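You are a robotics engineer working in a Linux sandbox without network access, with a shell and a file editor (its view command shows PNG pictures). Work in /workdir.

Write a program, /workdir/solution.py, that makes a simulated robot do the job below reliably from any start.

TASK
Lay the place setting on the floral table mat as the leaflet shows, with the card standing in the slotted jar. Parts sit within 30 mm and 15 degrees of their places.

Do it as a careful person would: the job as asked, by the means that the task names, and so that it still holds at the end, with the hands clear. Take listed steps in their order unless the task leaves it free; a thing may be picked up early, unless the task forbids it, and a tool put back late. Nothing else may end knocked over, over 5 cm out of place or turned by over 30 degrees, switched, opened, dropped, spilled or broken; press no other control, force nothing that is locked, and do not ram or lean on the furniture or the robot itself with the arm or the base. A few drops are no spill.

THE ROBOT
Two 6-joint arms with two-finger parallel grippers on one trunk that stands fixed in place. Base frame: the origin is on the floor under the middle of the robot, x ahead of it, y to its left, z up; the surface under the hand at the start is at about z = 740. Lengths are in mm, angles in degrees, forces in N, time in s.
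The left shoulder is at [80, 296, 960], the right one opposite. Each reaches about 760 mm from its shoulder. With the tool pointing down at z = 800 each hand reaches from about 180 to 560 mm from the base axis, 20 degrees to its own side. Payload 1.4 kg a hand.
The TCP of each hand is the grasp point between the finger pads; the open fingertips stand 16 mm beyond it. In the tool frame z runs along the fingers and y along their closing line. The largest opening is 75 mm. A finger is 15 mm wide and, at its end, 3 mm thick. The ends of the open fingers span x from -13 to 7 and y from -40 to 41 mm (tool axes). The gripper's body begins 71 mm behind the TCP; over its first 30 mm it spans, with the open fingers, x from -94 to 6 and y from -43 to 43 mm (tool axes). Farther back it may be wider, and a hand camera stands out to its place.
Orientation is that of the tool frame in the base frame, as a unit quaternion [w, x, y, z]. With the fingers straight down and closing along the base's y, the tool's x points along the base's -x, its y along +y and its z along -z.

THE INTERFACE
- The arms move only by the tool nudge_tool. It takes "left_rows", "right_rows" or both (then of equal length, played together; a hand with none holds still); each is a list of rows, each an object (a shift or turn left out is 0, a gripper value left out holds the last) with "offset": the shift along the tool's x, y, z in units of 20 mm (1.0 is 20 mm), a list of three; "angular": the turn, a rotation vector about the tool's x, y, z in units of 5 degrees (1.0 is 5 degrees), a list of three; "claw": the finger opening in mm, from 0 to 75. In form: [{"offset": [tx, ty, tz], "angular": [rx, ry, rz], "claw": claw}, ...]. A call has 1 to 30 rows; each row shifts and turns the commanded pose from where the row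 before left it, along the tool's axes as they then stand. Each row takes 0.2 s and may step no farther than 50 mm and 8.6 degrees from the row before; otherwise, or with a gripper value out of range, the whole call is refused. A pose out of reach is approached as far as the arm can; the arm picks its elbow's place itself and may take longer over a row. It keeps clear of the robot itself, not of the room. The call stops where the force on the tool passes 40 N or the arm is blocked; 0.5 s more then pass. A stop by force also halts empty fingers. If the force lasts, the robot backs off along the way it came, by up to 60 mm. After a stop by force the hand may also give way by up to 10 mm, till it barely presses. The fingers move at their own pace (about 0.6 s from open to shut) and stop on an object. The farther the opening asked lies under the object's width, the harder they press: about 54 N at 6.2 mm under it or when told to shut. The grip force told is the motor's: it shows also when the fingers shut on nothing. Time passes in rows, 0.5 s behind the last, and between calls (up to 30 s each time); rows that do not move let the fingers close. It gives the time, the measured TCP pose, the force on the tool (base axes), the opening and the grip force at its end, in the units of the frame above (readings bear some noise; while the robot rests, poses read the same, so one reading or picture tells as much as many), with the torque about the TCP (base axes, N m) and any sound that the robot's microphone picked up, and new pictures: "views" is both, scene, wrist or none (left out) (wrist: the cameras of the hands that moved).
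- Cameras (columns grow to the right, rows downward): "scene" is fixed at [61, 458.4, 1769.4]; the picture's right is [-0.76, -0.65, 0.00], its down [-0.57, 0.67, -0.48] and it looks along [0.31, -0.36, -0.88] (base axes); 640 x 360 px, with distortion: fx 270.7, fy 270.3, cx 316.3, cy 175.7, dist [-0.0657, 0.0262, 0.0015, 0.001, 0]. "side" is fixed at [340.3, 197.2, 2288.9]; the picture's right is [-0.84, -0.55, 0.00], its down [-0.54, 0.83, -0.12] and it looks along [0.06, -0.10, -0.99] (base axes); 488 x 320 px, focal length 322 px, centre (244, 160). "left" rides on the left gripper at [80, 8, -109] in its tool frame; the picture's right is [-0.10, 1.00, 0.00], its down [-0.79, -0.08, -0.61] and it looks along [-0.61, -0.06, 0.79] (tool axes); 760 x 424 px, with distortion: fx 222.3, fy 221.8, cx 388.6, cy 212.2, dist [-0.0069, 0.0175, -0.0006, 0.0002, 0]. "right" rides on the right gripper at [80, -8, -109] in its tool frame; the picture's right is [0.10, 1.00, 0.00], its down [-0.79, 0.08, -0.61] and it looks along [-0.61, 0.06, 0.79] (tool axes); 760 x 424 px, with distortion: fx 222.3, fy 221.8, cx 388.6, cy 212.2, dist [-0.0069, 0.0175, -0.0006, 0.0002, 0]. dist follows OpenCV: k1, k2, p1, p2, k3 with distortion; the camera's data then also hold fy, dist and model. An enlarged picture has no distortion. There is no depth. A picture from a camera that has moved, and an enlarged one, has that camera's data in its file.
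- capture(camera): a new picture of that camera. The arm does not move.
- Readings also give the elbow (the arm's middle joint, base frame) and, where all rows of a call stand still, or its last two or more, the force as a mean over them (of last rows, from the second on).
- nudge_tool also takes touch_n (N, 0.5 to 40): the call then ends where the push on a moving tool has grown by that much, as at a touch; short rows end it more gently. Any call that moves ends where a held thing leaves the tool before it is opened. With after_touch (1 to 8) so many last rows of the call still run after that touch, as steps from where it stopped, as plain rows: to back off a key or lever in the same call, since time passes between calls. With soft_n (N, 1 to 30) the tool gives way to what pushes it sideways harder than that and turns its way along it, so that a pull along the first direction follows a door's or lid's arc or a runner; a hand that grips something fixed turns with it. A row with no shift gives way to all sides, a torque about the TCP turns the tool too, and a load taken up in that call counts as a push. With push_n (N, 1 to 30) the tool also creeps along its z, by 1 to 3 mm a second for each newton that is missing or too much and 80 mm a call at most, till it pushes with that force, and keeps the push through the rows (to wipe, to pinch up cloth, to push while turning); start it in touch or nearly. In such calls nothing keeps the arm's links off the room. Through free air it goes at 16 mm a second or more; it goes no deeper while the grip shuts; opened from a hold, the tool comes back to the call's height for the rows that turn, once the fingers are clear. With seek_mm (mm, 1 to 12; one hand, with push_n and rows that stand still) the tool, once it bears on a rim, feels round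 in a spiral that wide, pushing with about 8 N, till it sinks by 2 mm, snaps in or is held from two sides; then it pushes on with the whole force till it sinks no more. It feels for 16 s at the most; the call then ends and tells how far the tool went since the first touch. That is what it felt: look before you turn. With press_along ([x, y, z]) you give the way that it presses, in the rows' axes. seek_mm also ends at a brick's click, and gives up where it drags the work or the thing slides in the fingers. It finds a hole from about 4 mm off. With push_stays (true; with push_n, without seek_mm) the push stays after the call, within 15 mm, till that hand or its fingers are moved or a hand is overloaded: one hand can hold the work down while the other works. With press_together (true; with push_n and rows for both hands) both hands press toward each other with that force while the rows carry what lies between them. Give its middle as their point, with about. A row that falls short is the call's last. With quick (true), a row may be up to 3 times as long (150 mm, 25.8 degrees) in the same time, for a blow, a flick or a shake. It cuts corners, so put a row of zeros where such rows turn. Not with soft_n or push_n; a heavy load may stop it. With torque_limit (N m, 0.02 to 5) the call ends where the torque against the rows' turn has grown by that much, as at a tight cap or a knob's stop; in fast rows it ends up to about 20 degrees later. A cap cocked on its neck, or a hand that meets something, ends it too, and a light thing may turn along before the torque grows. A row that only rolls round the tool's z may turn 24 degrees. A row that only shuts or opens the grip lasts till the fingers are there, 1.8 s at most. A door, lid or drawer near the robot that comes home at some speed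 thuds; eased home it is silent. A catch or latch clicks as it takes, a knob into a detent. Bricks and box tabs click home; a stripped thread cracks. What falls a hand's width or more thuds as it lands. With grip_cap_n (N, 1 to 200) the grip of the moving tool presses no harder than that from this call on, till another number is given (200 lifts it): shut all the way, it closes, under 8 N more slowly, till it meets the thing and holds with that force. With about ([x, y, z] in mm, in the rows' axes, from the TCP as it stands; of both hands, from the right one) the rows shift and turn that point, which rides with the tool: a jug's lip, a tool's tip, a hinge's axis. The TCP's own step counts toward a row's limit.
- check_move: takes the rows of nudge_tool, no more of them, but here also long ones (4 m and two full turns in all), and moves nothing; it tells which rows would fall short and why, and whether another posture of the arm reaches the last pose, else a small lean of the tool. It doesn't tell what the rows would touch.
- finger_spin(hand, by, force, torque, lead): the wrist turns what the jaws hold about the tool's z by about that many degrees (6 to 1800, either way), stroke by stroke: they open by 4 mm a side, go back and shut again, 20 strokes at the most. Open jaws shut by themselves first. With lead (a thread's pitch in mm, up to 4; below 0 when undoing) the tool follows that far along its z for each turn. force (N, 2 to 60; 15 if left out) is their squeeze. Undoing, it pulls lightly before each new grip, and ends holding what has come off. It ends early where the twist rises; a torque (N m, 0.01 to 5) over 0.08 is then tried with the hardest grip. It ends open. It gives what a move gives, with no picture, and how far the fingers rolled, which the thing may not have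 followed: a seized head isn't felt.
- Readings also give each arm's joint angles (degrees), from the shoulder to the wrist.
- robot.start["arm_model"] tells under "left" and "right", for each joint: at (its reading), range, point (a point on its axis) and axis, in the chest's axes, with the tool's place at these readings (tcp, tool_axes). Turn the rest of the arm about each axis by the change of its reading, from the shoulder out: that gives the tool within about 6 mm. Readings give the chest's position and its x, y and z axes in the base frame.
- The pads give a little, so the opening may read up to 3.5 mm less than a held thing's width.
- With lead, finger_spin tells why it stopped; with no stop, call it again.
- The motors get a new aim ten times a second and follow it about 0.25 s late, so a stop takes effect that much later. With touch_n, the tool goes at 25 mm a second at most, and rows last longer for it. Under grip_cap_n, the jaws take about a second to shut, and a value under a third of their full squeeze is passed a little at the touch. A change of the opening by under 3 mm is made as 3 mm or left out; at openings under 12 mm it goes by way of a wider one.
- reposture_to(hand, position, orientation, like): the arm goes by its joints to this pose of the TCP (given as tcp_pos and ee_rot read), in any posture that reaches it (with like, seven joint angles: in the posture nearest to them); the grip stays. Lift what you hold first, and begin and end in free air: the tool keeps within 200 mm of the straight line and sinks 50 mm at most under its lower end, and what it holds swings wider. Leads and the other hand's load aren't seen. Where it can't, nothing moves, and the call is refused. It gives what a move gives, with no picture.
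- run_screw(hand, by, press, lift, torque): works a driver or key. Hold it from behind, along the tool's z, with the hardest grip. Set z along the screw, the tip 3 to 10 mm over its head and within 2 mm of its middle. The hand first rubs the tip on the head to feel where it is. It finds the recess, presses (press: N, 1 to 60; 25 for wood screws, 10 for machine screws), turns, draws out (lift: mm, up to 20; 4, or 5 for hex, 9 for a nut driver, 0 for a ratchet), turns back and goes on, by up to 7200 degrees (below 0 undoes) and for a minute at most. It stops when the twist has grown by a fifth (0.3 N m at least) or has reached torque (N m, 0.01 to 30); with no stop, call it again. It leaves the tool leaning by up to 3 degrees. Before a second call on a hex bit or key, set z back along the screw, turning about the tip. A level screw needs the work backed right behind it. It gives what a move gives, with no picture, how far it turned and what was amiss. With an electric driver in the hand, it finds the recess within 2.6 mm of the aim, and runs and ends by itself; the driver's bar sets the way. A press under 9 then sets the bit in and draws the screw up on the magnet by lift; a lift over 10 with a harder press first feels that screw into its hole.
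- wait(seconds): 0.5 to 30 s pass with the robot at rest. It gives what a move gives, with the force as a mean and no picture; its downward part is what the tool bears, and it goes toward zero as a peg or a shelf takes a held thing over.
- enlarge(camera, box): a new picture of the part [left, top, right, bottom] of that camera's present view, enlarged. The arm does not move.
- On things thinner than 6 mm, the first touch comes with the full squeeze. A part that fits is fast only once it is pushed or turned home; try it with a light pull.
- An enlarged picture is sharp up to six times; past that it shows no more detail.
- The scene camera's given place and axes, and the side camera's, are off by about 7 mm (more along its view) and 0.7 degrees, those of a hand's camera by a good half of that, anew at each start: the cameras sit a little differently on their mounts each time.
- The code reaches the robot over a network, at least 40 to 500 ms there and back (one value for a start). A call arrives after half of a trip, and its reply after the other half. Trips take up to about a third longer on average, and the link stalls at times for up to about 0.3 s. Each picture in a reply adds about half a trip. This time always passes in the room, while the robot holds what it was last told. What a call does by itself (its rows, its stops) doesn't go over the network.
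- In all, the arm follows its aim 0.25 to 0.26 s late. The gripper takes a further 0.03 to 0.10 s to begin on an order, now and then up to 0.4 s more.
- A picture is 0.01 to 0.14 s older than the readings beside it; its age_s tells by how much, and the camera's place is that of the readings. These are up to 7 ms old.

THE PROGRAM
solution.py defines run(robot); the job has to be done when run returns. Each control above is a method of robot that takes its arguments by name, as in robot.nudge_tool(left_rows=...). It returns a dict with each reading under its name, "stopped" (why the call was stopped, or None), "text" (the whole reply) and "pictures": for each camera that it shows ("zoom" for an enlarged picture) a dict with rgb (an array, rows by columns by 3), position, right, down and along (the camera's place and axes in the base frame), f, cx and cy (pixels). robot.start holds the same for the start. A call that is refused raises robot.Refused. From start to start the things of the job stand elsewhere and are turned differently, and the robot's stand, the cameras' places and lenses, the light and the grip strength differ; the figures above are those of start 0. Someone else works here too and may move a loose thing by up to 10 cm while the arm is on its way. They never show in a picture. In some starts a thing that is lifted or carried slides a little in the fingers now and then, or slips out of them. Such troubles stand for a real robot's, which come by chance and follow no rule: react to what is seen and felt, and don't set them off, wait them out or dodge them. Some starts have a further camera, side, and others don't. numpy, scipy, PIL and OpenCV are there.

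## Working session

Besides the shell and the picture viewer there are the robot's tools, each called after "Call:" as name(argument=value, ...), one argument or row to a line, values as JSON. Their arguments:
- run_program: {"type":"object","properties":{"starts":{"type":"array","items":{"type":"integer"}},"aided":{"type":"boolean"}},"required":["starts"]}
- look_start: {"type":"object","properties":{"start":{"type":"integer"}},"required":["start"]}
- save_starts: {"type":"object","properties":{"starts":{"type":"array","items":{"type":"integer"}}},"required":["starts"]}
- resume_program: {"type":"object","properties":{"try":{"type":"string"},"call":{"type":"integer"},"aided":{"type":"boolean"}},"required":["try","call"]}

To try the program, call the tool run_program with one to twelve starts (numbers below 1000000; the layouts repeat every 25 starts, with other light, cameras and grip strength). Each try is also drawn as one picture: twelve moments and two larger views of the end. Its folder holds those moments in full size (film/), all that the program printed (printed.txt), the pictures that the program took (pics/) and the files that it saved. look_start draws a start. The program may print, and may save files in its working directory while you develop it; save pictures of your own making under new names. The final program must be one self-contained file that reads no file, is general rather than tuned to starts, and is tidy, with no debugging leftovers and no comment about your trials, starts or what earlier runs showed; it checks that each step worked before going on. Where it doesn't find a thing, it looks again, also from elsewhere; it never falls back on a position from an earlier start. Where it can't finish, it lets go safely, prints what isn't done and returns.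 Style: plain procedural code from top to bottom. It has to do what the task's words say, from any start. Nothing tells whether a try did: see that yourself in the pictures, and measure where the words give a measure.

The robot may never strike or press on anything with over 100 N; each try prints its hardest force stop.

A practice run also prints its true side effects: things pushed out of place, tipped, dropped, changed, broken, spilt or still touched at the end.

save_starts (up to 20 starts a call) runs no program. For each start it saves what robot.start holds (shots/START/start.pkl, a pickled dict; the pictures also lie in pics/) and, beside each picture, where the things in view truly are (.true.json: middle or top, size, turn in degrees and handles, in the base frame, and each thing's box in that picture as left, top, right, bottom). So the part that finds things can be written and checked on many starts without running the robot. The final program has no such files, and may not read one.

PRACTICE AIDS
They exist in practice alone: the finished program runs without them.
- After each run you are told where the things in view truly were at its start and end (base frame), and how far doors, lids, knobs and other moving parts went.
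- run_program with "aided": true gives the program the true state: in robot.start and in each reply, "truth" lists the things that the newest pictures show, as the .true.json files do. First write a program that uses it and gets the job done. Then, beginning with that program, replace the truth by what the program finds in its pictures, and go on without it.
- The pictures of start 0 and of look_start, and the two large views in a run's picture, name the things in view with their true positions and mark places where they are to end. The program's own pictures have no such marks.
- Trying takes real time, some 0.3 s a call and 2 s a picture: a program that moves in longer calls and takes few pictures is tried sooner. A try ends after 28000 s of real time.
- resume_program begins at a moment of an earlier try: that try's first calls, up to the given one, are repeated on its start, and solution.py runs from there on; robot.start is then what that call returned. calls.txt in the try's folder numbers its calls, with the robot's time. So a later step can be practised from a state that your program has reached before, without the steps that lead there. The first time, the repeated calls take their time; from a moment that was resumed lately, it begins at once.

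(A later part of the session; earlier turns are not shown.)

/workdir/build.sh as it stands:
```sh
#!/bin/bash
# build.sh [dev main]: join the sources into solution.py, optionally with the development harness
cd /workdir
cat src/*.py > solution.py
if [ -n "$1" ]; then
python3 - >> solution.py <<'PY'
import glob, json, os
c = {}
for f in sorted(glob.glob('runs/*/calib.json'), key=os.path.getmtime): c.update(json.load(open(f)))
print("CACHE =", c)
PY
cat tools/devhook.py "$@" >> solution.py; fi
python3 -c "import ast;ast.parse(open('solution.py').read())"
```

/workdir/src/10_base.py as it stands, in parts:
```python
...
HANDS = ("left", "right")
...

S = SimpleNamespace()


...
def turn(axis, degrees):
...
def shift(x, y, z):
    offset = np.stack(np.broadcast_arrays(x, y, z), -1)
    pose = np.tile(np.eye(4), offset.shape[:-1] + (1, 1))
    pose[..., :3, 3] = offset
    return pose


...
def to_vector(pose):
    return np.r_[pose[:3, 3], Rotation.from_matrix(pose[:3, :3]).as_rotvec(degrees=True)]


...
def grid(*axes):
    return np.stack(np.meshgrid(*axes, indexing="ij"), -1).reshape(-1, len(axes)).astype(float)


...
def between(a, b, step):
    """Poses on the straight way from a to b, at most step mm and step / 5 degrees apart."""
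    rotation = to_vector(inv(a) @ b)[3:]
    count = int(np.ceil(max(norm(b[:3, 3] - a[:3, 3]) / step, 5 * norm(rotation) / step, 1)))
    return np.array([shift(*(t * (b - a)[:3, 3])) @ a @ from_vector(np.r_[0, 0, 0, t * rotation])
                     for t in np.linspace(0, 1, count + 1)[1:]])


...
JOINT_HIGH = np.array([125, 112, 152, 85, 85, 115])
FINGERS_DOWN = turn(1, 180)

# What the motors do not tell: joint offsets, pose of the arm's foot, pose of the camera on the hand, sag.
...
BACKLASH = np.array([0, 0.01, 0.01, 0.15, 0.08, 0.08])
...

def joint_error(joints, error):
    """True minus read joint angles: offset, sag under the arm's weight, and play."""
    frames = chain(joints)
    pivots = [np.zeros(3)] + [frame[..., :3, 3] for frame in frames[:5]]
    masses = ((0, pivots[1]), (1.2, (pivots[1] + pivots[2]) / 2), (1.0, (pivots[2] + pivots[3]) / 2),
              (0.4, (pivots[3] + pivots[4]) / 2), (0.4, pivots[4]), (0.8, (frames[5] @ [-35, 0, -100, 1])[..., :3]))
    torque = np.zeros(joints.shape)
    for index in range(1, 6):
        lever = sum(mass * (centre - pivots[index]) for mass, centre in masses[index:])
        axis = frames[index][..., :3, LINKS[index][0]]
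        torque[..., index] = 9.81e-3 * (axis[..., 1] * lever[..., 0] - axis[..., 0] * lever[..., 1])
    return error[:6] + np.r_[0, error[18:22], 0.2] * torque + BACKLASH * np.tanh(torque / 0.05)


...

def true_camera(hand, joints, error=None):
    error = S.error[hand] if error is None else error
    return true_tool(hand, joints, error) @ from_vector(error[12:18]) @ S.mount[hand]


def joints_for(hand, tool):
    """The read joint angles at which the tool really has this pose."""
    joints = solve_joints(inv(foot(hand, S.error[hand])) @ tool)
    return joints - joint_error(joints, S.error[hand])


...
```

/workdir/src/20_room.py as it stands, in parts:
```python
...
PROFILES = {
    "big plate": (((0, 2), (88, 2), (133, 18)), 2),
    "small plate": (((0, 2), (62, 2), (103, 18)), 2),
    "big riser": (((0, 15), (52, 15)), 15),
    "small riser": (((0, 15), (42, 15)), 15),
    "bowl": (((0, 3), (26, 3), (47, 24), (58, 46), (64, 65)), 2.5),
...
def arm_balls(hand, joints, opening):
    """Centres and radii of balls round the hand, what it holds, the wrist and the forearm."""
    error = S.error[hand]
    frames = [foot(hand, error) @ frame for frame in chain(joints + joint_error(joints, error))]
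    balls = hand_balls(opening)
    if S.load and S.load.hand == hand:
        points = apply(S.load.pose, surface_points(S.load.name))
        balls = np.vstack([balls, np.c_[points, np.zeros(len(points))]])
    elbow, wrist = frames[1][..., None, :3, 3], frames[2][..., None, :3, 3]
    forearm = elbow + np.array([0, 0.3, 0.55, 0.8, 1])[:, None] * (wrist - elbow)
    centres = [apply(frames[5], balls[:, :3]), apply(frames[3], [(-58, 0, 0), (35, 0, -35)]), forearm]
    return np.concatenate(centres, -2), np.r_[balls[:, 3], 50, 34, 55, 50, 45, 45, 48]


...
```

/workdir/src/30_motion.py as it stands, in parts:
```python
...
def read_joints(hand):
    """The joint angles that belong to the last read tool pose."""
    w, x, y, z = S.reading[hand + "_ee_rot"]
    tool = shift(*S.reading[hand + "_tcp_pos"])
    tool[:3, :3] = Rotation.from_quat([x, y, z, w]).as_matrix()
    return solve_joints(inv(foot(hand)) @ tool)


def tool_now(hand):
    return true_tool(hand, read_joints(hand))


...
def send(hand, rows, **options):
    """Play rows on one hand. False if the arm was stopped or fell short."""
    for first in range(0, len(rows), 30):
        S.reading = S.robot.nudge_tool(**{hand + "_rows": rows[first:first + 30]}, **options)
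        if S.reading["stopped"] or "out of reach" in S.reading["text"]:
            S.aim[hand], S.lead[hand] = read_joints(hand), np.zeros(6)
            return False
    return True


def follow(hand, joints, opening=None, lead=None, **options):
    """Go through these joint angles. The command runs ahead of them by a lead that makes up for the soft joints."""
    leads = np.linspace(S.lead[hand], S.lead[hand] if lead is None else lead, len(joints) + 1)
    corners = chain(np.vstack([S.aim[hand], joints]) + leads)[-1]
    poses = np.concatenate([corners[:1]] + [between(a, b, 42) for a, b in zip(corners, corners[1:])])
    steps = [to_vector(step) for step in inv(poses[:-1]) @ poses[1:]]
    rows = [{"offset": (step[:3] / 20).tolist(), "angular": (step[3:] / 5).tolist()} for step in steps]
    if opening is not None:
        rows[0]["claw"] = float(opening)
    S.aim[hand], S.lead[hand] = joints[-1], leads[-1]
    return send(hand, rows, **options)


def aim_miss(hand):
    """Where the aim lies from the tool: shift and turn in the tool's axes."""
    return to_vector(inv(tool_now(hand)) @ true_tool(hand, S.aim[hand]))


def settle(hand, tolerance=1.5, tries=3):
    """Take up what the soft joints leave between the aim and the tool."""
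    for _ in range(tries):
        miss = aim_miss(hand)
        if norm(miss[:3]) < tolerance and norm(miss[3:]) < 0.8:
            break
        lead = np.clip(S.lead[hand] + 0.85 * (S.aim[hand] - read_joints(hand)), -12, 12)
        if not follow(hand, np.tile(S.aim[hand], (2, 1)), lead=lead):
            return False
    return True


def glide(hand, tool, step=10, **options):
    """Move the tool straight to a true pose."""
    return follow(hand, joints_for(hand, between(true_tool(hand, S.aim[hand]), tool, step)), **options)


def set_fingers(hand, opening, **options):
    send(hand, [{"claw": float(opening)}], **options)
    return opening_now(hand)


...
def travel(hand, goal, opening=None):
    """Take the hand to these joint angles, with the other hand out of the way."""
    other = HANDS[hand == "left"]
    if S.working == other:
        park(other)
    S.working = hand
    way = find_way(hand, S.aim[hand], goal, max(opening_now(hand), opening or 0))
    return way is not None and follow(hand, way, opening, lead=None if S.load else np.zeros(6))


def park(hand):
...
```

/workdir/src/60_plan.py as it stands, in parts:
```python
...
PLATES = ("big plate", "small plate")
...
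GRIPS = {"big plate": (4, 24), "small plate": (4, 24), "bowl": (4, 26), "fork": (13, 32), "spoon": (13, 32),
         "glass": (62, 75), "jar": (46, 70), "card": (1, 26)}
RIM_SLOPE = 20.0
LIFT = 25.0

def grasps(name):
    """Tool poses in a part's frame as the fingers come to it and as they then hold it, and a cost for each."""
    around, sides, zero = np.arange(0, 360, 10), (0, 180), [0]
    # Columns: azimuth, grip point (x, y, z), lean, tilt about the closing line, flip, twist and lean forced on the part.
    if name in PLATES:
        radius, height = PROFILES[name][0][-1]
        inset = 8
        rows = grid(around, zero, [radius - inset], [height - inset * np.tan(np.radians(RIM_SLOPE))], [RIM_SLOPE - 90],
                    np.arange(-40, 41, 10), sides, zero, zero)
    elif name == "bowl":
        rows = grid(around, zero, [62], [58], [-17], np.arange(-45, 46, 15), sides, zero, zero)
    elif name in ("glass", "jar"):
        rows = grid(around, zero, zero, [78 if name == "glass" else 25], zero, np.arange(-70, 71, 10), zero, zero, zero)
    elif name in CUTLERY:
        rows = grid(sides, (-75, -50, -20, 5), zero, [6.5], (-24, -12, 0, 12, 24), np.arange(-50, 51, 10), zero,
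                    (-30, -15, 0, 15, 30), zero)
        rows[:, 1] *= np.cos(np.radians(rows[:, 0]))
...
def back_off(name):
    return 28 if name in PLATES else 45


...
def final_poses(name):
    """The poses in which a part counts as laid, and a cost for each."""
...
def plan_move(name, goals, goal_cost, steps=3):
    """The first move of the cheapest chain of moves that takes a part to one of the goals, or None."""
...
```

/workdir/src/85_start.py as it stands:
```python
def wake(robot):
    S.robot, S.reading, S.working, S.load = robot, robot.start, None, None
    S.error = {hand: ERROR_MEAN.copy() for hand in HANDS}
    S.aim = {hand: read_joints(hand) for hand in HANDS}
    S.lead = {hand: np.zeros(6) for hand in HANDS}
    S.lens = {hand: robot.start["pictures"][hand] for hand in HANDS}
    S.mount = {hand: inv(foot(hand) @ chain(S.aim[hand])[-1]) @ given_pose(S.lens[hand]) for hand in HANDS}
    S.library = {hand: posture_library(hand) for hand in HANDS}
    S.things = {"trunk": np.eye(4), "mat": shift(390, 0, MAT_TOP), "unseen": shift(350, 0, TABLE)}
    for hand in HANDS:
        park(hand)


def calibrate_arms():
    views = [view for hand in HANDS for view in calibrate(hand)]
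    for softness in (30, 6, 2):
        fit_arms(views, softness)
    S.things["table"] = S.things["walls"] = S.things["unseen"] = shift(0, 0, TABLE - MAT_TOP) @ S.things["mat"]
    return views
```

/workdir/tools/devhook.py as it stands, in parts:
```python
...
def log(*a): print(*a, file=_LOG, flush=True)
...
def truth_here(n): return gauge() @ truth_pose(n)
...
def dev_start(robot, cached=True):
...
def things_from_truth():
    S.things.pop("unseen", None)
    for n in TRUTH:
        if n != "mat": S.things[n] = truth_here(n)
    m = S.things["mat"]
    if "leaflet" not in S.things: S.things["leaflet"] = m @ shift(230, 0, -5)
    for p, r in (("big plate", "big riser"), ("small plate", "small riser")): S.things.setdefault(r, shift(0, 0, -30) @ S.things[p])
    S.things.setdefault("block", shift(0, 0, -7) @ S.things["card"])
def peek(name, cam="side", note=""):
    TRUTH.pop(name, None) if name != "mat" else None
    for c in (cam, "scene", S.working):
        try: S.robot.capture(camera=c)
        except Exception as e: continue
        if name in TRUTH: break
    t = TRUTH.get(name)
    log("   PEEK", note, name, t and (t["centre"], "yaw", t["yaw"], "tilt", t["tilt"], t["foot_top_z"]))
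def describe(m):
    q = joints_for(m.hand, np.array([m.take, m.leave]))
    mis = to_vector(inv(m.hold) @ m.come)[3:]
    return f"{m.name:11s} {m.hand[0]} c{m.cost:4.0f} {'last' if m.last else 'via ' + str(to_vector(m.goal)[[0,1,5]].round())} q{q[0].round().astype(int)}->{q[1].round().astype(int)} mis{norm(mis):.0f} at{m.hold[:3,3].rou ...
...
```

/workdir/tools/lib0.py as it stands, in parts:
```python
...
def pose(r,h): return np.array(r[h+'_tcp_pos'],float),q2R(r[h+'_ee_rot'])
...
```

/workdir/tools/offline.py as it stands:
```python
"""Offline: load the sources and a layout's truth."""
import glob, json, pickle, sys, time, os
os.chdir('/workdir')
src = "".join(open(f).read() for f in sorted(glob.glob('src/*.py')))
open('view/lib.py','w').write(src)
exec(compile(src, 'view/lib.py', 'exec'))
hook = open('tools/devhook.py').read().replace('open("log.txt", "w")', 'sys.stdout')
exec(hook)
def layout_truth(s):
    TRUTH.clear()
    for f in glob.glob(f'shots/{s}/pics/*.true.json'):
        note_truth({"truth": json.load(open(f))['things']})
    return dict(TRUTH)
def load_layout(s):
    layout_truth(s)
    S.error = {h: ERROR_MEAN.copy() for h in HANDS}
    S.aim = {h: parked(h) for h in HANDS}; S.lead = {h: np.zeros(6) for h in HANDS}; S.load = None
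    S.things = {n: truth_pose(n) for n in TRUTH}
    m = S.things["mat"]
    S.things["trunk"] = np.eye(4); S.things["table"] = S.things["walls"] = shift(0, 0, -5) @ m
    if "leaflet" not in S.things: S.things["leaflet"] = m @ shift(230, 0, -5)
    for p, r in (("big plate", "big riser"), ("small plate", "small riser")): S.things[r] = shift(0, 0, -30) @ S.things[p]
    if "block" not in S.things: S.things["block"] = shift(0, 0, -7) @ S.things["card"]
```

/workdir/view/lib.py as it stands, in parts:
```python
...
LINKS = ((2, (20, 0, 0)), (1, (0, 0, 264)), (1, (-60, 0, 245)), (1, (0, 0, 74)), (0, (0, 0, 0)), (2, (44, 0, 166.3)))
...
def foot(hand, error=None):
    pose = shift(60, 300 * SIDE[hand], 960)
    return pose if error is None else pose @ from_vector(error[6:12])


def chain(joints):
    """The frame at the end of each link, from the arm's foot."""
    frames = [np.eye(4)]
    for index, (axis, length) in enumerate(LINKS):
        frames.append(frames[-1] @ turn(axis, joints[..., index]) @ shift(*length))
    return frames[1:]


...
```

View /workdir/runs/011_start5/film.png

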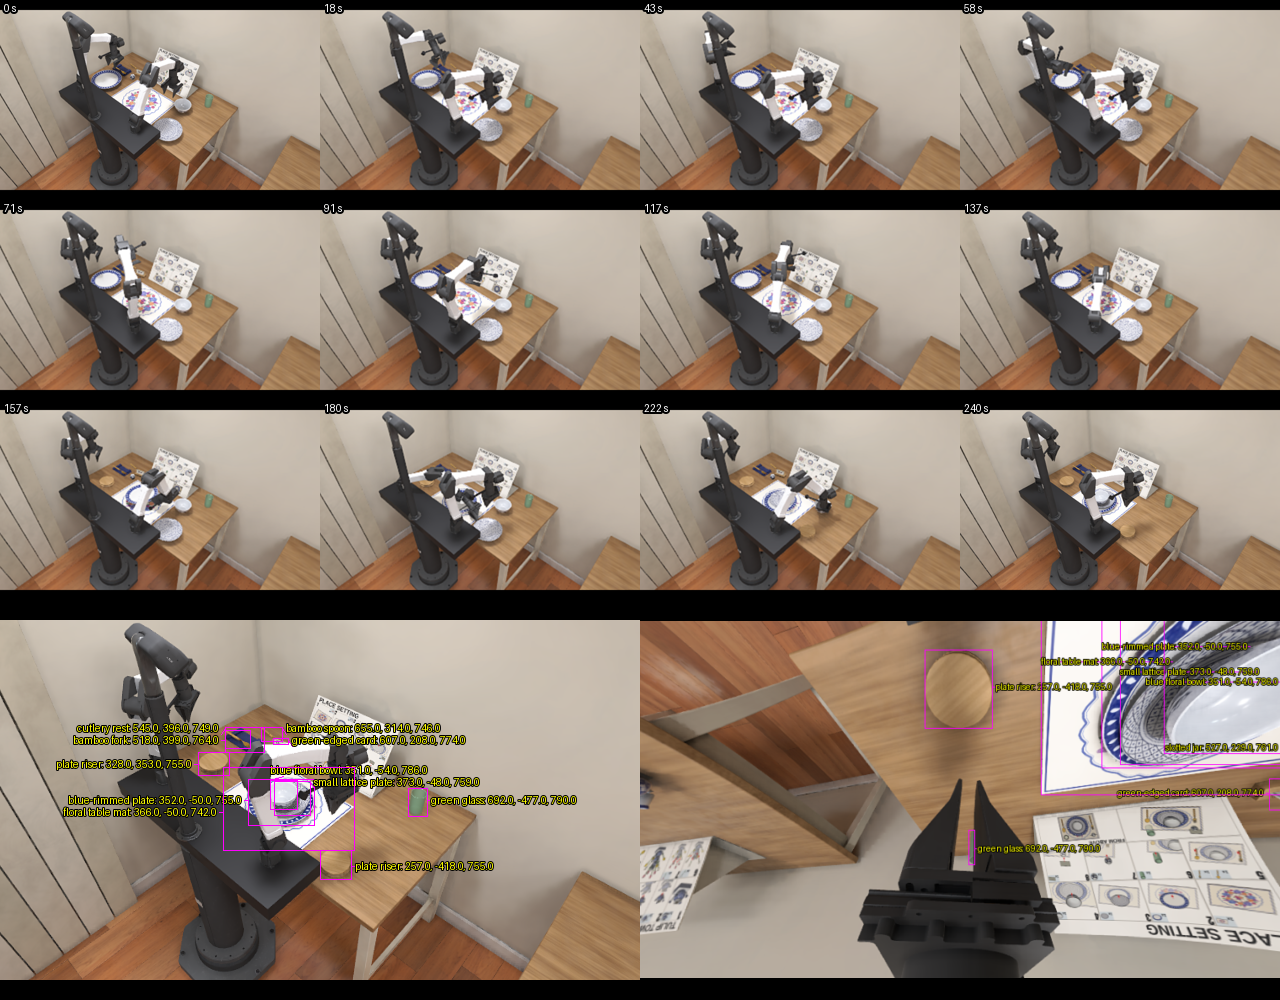

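```bash
cd /workdir && ls runs/011_start5/pics | grep png | tr '\n' ' '; python3 - <<'EOF'
import cv2,numpy as np,glob
f=[x for x in sorted(glob.glob('/workdir/runs/011_start5/pics/*.png')) if ('left' in x or 'right' in x)][-9:]
ims=[cv2.resize(cv2.imread(x),(570,318)) for x in f]
cv2.imwrite('/workdir/view/a.png',np.vstack([np.hstack(ims[i:i+3]) for i in (0,3,6)]))
print(f)
EOF
```

```text
000_left.png 000_right.png 000_scene.png 000_side.png 005_left.png 008_left.png 010_left.png 014_left.png 017_left.png 021_left.png 024_left.png 027_left.png 032_right.png 036_right.png 038_right.png 041_right.png 045_right.png 049_right.png 052_right.png 055_right.png 062_right.png 071_side.png 072_right.png 079_side.png 081_side.png 082_right.png 085_side.png 087_side.png 089_side.png 090_right.png 091_side.png 095_left.png 103_side.png 104_left.png 110_side.png 112_side.png 113_left.png 115_side.png 117_side.png 119_side.png 120_left.png 121_side.png 128_right.png 136_side.png 137_right.png 140_side.png 142_side.png 143_right.png 146_side.png 148_side.png 150_side.png 151_right.png 152_side.png ['/workdir/runs/011_start5/pics/090_right.png', '/workdir/runs/011_start5/pics/095_left.png', '/workdir/runs/011_start5/pics/104_left.png', '/workdir/runs/011_start5/pics/113_left.png', '/workdir/runs/011_start5/pics/120_left.png', '/workdir/runs/011_start5/pics/128_right.png', '/workdir/runs/011_start5/pics/137_right.png', '/workdir/runs/011_start5/pics/143_right.png', '/workdir/runs/011_start5/pics/151_right.png']
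```

View /workdir/view/a.png

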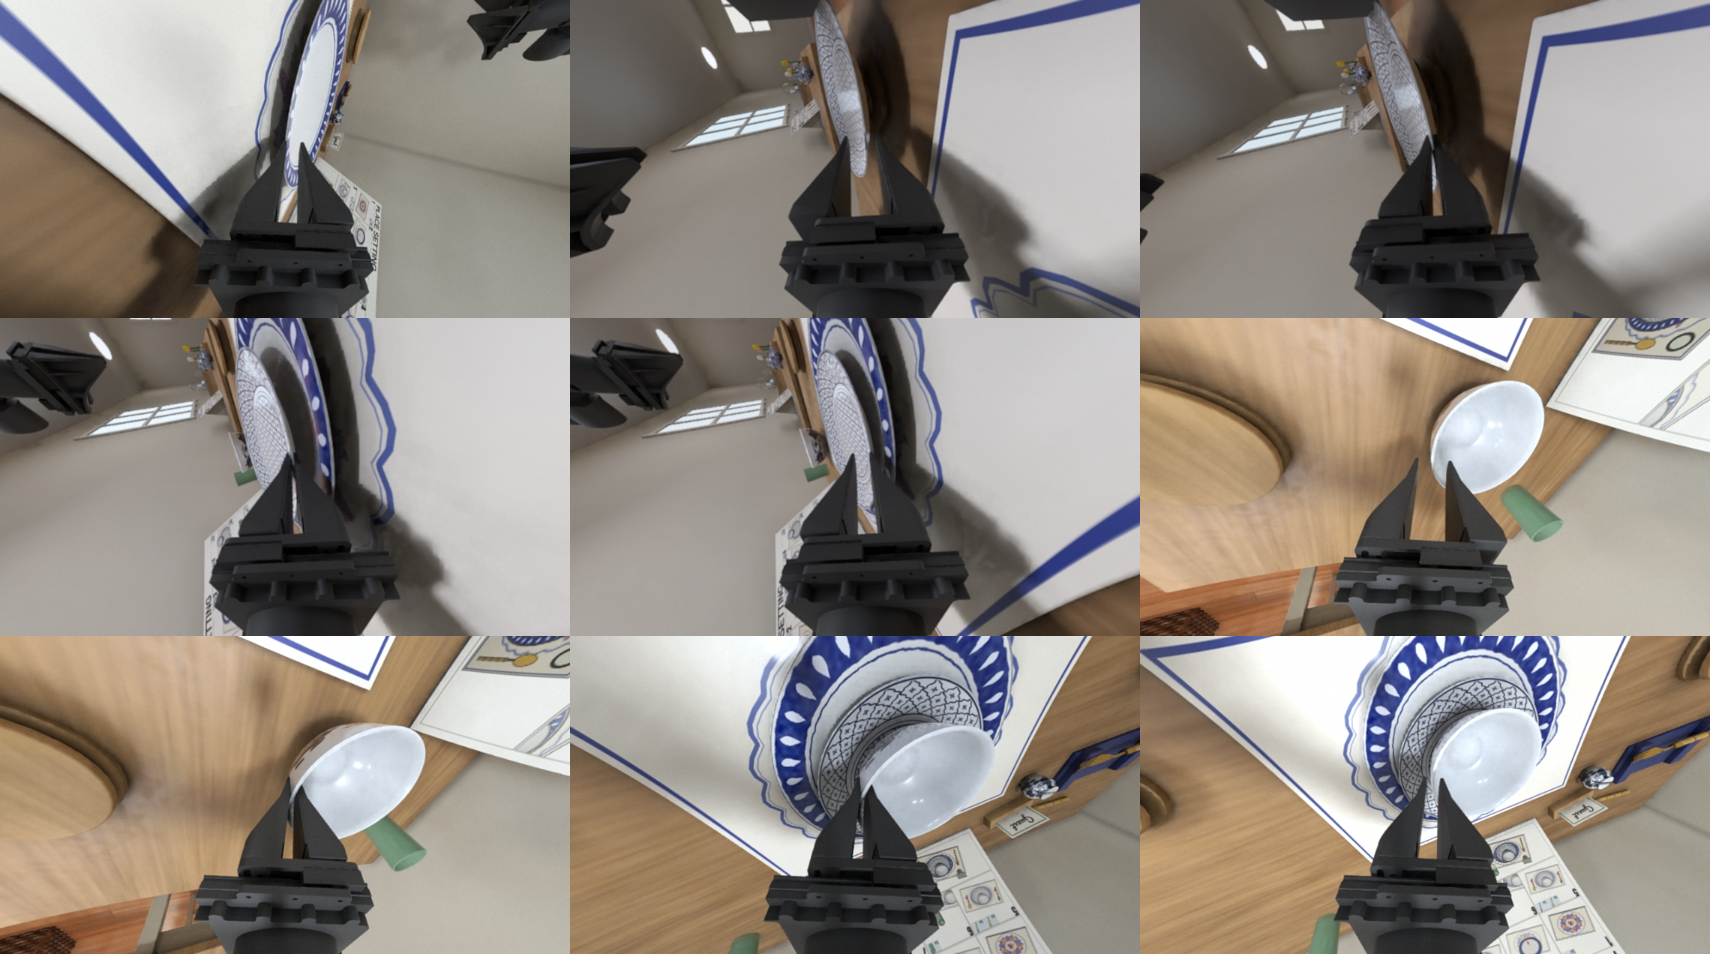

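```bash
cd /workdir && cat > /tmp/t.py <<'EOF'
exec(open('/workdir/tools/offline.py').read())
np.set_printoptions(precision=2)
load_layout(5)
def tq(hand,q,c):
    fr=[foot(hand)@f for f in chain(np.array(q,float))]
    piv=[foot(hand)[:3,3]]+[f[:3,3] for f in fr[:5]]
    out=[]
    for i in range(6):
        ax=fr[i][:3,LINKS[i][0]]; l=np.array(c)-piv[i]
        out.append(9.81e-3*(ax[1]*l[0]-ax[0]*l[1]))
    return np.array(out)
print(tq('right',[-8,38,136,-2,-69,11],[353,-50,776]),[0.2,-1.1,0.2,-1.5,-10.1,2.8])
print(tq('left',[-17,42,126,-23,63,-37],[370,-51,797]),[-0.1,-0.9,-0.5,-1.8,3.9,-0.1])
print(tq('right',[23,14,125,26,-15,50],[353,-57,811]),[0.2,-0.3,-0.4,-1.2,-1.4,0.4])
EOF
python3 /tmp/t.py
```

```text
[ 0.    2.31  0.71 -0.12  2.8  -0.35] [0.2, -1.1, 0.2, -1.5, -10.1, 2.8]
[ 0.    3.72  1.99  0.91 -1.97  0.19] [-0.1, -0.9, -0.5, -1.8, 3.9, -0.1]
[ 0.    3.38  2.75  0.73  1.03 -0.13] [0.2, -0.3, -0.4, -1.2, -1.4, 0.4]
```

```bash
cd /workdir && python3 - <<'EOF'
s=open('src/10_base.py').read()
a=s.index('def joint_error'); b=s.index('def true_camera')
s=s[:a]+'''def weight_torque(frames, weights):
    """The torque on each joint from weights, each given as the link that bears it, its mass and its centre."""
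    torque = np.zeros(frames[-1].shape[:-2] + (6,))
    for link, mass, centre in weights:
        for index in range(1, link + 1):
            lever = (frames[link] @ np.r_[centre, 1])[..., :3] - frames[index - 1][..., :3, 3]
            axis = frames[index][..., :3, LINKS[index][0]]
            torque[..., index] += 9.81e-3 * mass * (axis[..., 1] * lever[..., 0] - axis[..., 0] * lever[..., 1])
    return torque


def load_weights(hand):
    if S.load is None or S.load.hand != hand:
        return ()
    return ((5, MASS[S.load.name], S.load.pose[:3, 3]),)


def joint_error(hand, joints, error):
    """True minus read joint angles: offset, sag under the weight of arm and load, and play."""
    torque = weight_torque(chain(joints), ARM_WEIGHTS + load_weights(hand))
    return error[:6] + np.r_[0, error[18:22], 0.2] * torque + BACKLASH * np.tanh(torque / 0.05)


def true_tool(hand, joints, error=None):
    """Where the tool really is at these read joint angles."""
    error = S.error[hand] if error is None else error
    return foot(hand, error) @ chain(joints + joint_error(hand, joints, error))[-1]


'''+s[b:]
s=s.replace("return joints - joint_error(joints, S.error[hand])","return joints - joint_error(hand, joints, S.error[hand])")
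s=s.replace('''FINGERS_DOWN = turn(1, 180)
''','''ARM_WEIGHTS = ((1, 1.2, (0, 0, -132)), (2, 1.0, (30, 0, -122)), (3, 0.8, (0, 0, -18)), (5, 0.8, (-35, 0, -100)))
SERVO_GIVE = np.degrees(1 / np.array([80, 80, 80, 10, 10, 10]))
''')
s=s.replace('''
S = SimpleNamespace()''','''MASS = {"big plate": 0.62, "small plate": 0.35, "bowl": 0.25, "fork": 0.03, "spoon": 0.03, "glass": 0.2, "jar": 0.08,
        "card": 0.0}

S = SimpleNamespace()''')
open('src/10_base.py','w').write(s)
s=open('src/20_room.py').read()
s=s.replace("joint_error(joints, error)","joint_error(hand, joints, error)").replace("(62, 2), (103, 18)","(68, 2), (103, 18)")
open('src/20_room.py','w').write(s)
s=open('src/30_motion.py').read()
s=s.replace('''            S.aim[hand], S.lead[hand] = read_joints(hand), np.zeros(6)
''','''            S.aim[hand] = S.command[hand] = read_joints(hand)
''')
a=s.index('def follow'); b=s.index('def aim_miss')
s=s[:a]+'''def follow(hand, joints, opening=None, trim=0.0, **options):
    """Go through these joint angles, with the command ahead of them by the load's sag and, at the end, by the trim."""
    joints = np.vstack([S.aim[hand], joints])
    commands = joints - SERVO_GIVE * weight_torque(chain(joints), load_weights(hand))
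    commands += np.linspace(S.command[hand] - commands[0], np.zeros(6) + trim, len(joints))
    corners = chain(commands)[-1]
    poses = np.concatenate([corners[:1]] + [between(a, b, 42) for a, b in zip(corners, corners[1:])])
    steps = [to_vector(step) for step in inv(poses[:-1]) @ poses[1:]]
    rows = [{"offset": (step[:3] / 20).tolist(), "angular": (step[3:] / 5).tolist()} for step in steps]
    if opening is not None:
        rows[0]["claw"] = float(opening)
    S.aim[hand], S.command[hand], S.trim[hand] = joints[-1], commands[-1], trim
    return send(hand, rows, **options)


def stay(hand, rows, trim=0.0):
    return follow(hand, np.tile(S.aim[hand], (rows, 1)), trim=trim)


'''+s[b:]
s=s.replace('''        lead = np.clip(S.lead[hand] + 0.85 * (S.aim[hand] - read_joints(hand)), -12, 12)
        if not follow(hand, np.tile(S.aim[hand], (2, 1)), lead=lead):''','''        if not stay(hand, 2, np.clip(S.trim[hand] + 0.8 * (S.aim[hand] - read_joints(hand)), -8, 8)):''')
s=s.replace("follow(hand, way, opening, lead=None if S.load else np.zeros(6))","follow(hand, way, opening)")
open('src/30_motion.py','w').write(s)
s=open('src/85_start.py').read()
s=s.replace("    S.lead = {hand: np.zeros(6) for hand in HANDS}\n","    S.command, S.trim = dict(S.aim), dict.fromkeys(HANDS, 0.0)\n")
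open('src/85_start.py','w').write(s)
s=open('src/60_plan.py').read()
s=s.replace('RIM_SLOPE = 20.0\n','')
s=s.replace('''        radius, height = PROFILES[name][0][-1]
        inset = 8
        rows = grid(around, zero, [radius - inset], [height - inset * np.tan(np.radians(RIM_SLOPE))], [RIM_SLOPE - 90],
                    np.arange(-40, 41, 10), sides, zero, zero)''','''        inner, edge = np.array(PROFILES[name][0][-2:])
        radius, height = edge + 10 * (inner - edge) / norm(inner - edge)
        lean = -np.degrees(np.arctan2(*(edge - inner)))
        rows = grid(around, zero, [radius], [height], [lean], np.arange(-40, 41, 10), sides, zero, zero)''')
open('src/60_plan.py','w').write(s)
s=open('tools/offline.py').read()
s=s.replace("S.lead = {h: np.zeros(6) for h in HANDS}; ","")
open('tools/offline.py','w').write(s)
EOF
cat > src/70_handle.py <<'EOF'
# ---------------------------------------------------------------- taking and setting down

def come_to(move):
    """Bring the open hand to just before the part."""
    before = joints_for(move.hand, move.take @ shift(0, 0, -back_off(move.name)))
    return travel(move.hand, before, GRIPS[move.name][1]) and settle(move.hand)


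def take(move):
    hand, name = move.hand, move.name
    glide(hand, move.take, 8, trim=S.trim[hand])
    width = set_fingers(hand, 0)
    S.things.pop(name)
    S.load = SimpleNamespace(hand=hand, name=name, pose=inv(move.hold))
    if MASS[name] > 0.1:
        stay(hand, 4)
    glide(hand, move.take @ inv(move.hold) @ shift(0, 0, LIFT) @ move.hold, 5)
    settle(hand, 4)
    return width


def set_down(move):
    hand, name = move.hand, move.name
    travel(hand, joints_for(hand, shift(0, 0, LIFT) @ move.leave))
    settle(hand)
    glide(hand, move.leave, 4, trim=S.trim[hand])
    S.load = None
    S.things[name] = move.goal
    stay(hand, 4)
    set_fingers(hand, GRIPS[name][1])
    glide(hand, move.leave @ shift(0, 0, -back_off(name)), 6)


EOF
cat > tools/main_phys.py <<'EOF'
def do(m):
    name, hand = m.name, m.hand
    log("PLAN", describe(m))
    log("come", come_to(m)); S.robot.capture(camera=m.hand)
    log("width", take(m)); peek(name, note="lifted"); S.robot.capture(camera=m.hand)
    log("   expected", to_vector(inv(S.gauge) @ tool_now(hand) @ S.load.pose))
    travel(hand, joints_for(hand, shift(0, 0, LIFT) @ m.leave)); settle(hand); peek(name, note="above")
    log("   expected", to_vector(inv(S.gauge) @ tool_now(hand) @ S.load.pose), "trim", S.trim[hand]); S.robot.capture(camera=m.hand)
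    glide(hand, m.leave, 4, trim=S.trim[hand])
    S.load = None; S.things[name] = m.goal
    stay(hand, 4); peek(name, note="down")
    set_fingers(hand, 12 if name in PLATES else GRIPS[name][1]); peek(name, note="open")
    glide(hand, m.leave @ shift(0, 0, -back_off(name)), 6); peek(name, note="away"); S.robot.capture(camera=m.hand)
    log("   goal", to_vector(inv(S.gauge) @ m.goal))
@guarded
def run(robot):
    dev_start(robot); things_from_truth()
    for name in ("big plate", "small plate", "bowl", "spoon", "fork", "glass", "jar", "card"):
        for k in range(3):
            m = plan_move(name, *final_poses(name), steps=3 - k if name in ("fork", "spoon", "jar", "glass") else 1)
            if m is None: log("NO PLAN", name); break
            do(m)
            S.things[name] = truth_here(name)
            if m.last: break
    for h in HANDS: park(h)
EOF
./build.sh tools/main_phys.py
```

```text
(no output)
```

Call:
run_program(
  starts=[5],
  aided=true,
)

```text
start 5: the program ran to its end; ended at 302 s after 233 calls; force stops 0; side effects: none; picture: runs/012_start5/film.png
truly, at the start (base frame, mm): blue-rimmed plate middle [328.0, 353.0, 780.0], turned -96.0 degrees; small lattice plate middle [257.0, -419.0, 780.0], turned -65.0 degrees; blue floral bowl middle [513.0, -355.0, 774.0], turned 161.0 degrees; bamboo fork middle [518.0, 399.0, 764.0], turned 180.0 degrees; bamboo spoon middle [655.0, 314.0, 746.0], turned 170.0 degrees; green glass middle [692.0, -477.0, 790.0], turned 62.0 degrees; slotted jar middle [527.0, 229.0, 761.0], turned -111.0 degrees; green-edged card middle [607.0, 208.0, 774.0], turned -75.0 degrees; plate riser middle [328.0, 353.0, 755.0], turned -96.0 degrees; cutlery rest middle [545.0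, 396.0, 749.0], turned -90.0 degrees; floral table mat middle [366.0, -50.0, 742.0], turned -90.0 degrees; card block middle [607.0, 208.0, 750.0], turned -75.0 degrees; place setting leaflet middle [721.0, -89.0, 873.0], turned -89.0 degrees
truly, at the end (base frame, mm): blue-rimmed plate middle [356.0, -48.0, 755.0], turned -122.0 degrees; small lattice plate middle [352.0, -53.0, 759.0], turned -53.0 degrees; blue floral bowl middle [350.0, -55.0, 786.0], turned -149.0 degrees; bamboo fork middle [320.0, 129.0, 751.0], turned -89.0 degrees; bamboo spoon middle [672.0, 313.0, 746.0], turned 176.0 degrees; green glass middle [487.0, -222.0, 795.0], turned 120.0 degrees; slotted jar middle [489.0, 119.0, 766.0], turned -90.0 degrees; green-edged card middle [457.0, 90.0, 769.0], turned -135.0 degrees; plate riser middle [328.0, 354.0, 755.0], turned -96.0 degrees; plate riser middle [257.0, -418.0, 755.0], turned -65.0 degrees; cutlery rest middle [545.0, 396.0, 749.0], turned -90.0 degrees; floral table mat middle [366.0, -50.0, 742.0], turned -90.0 degrees
```

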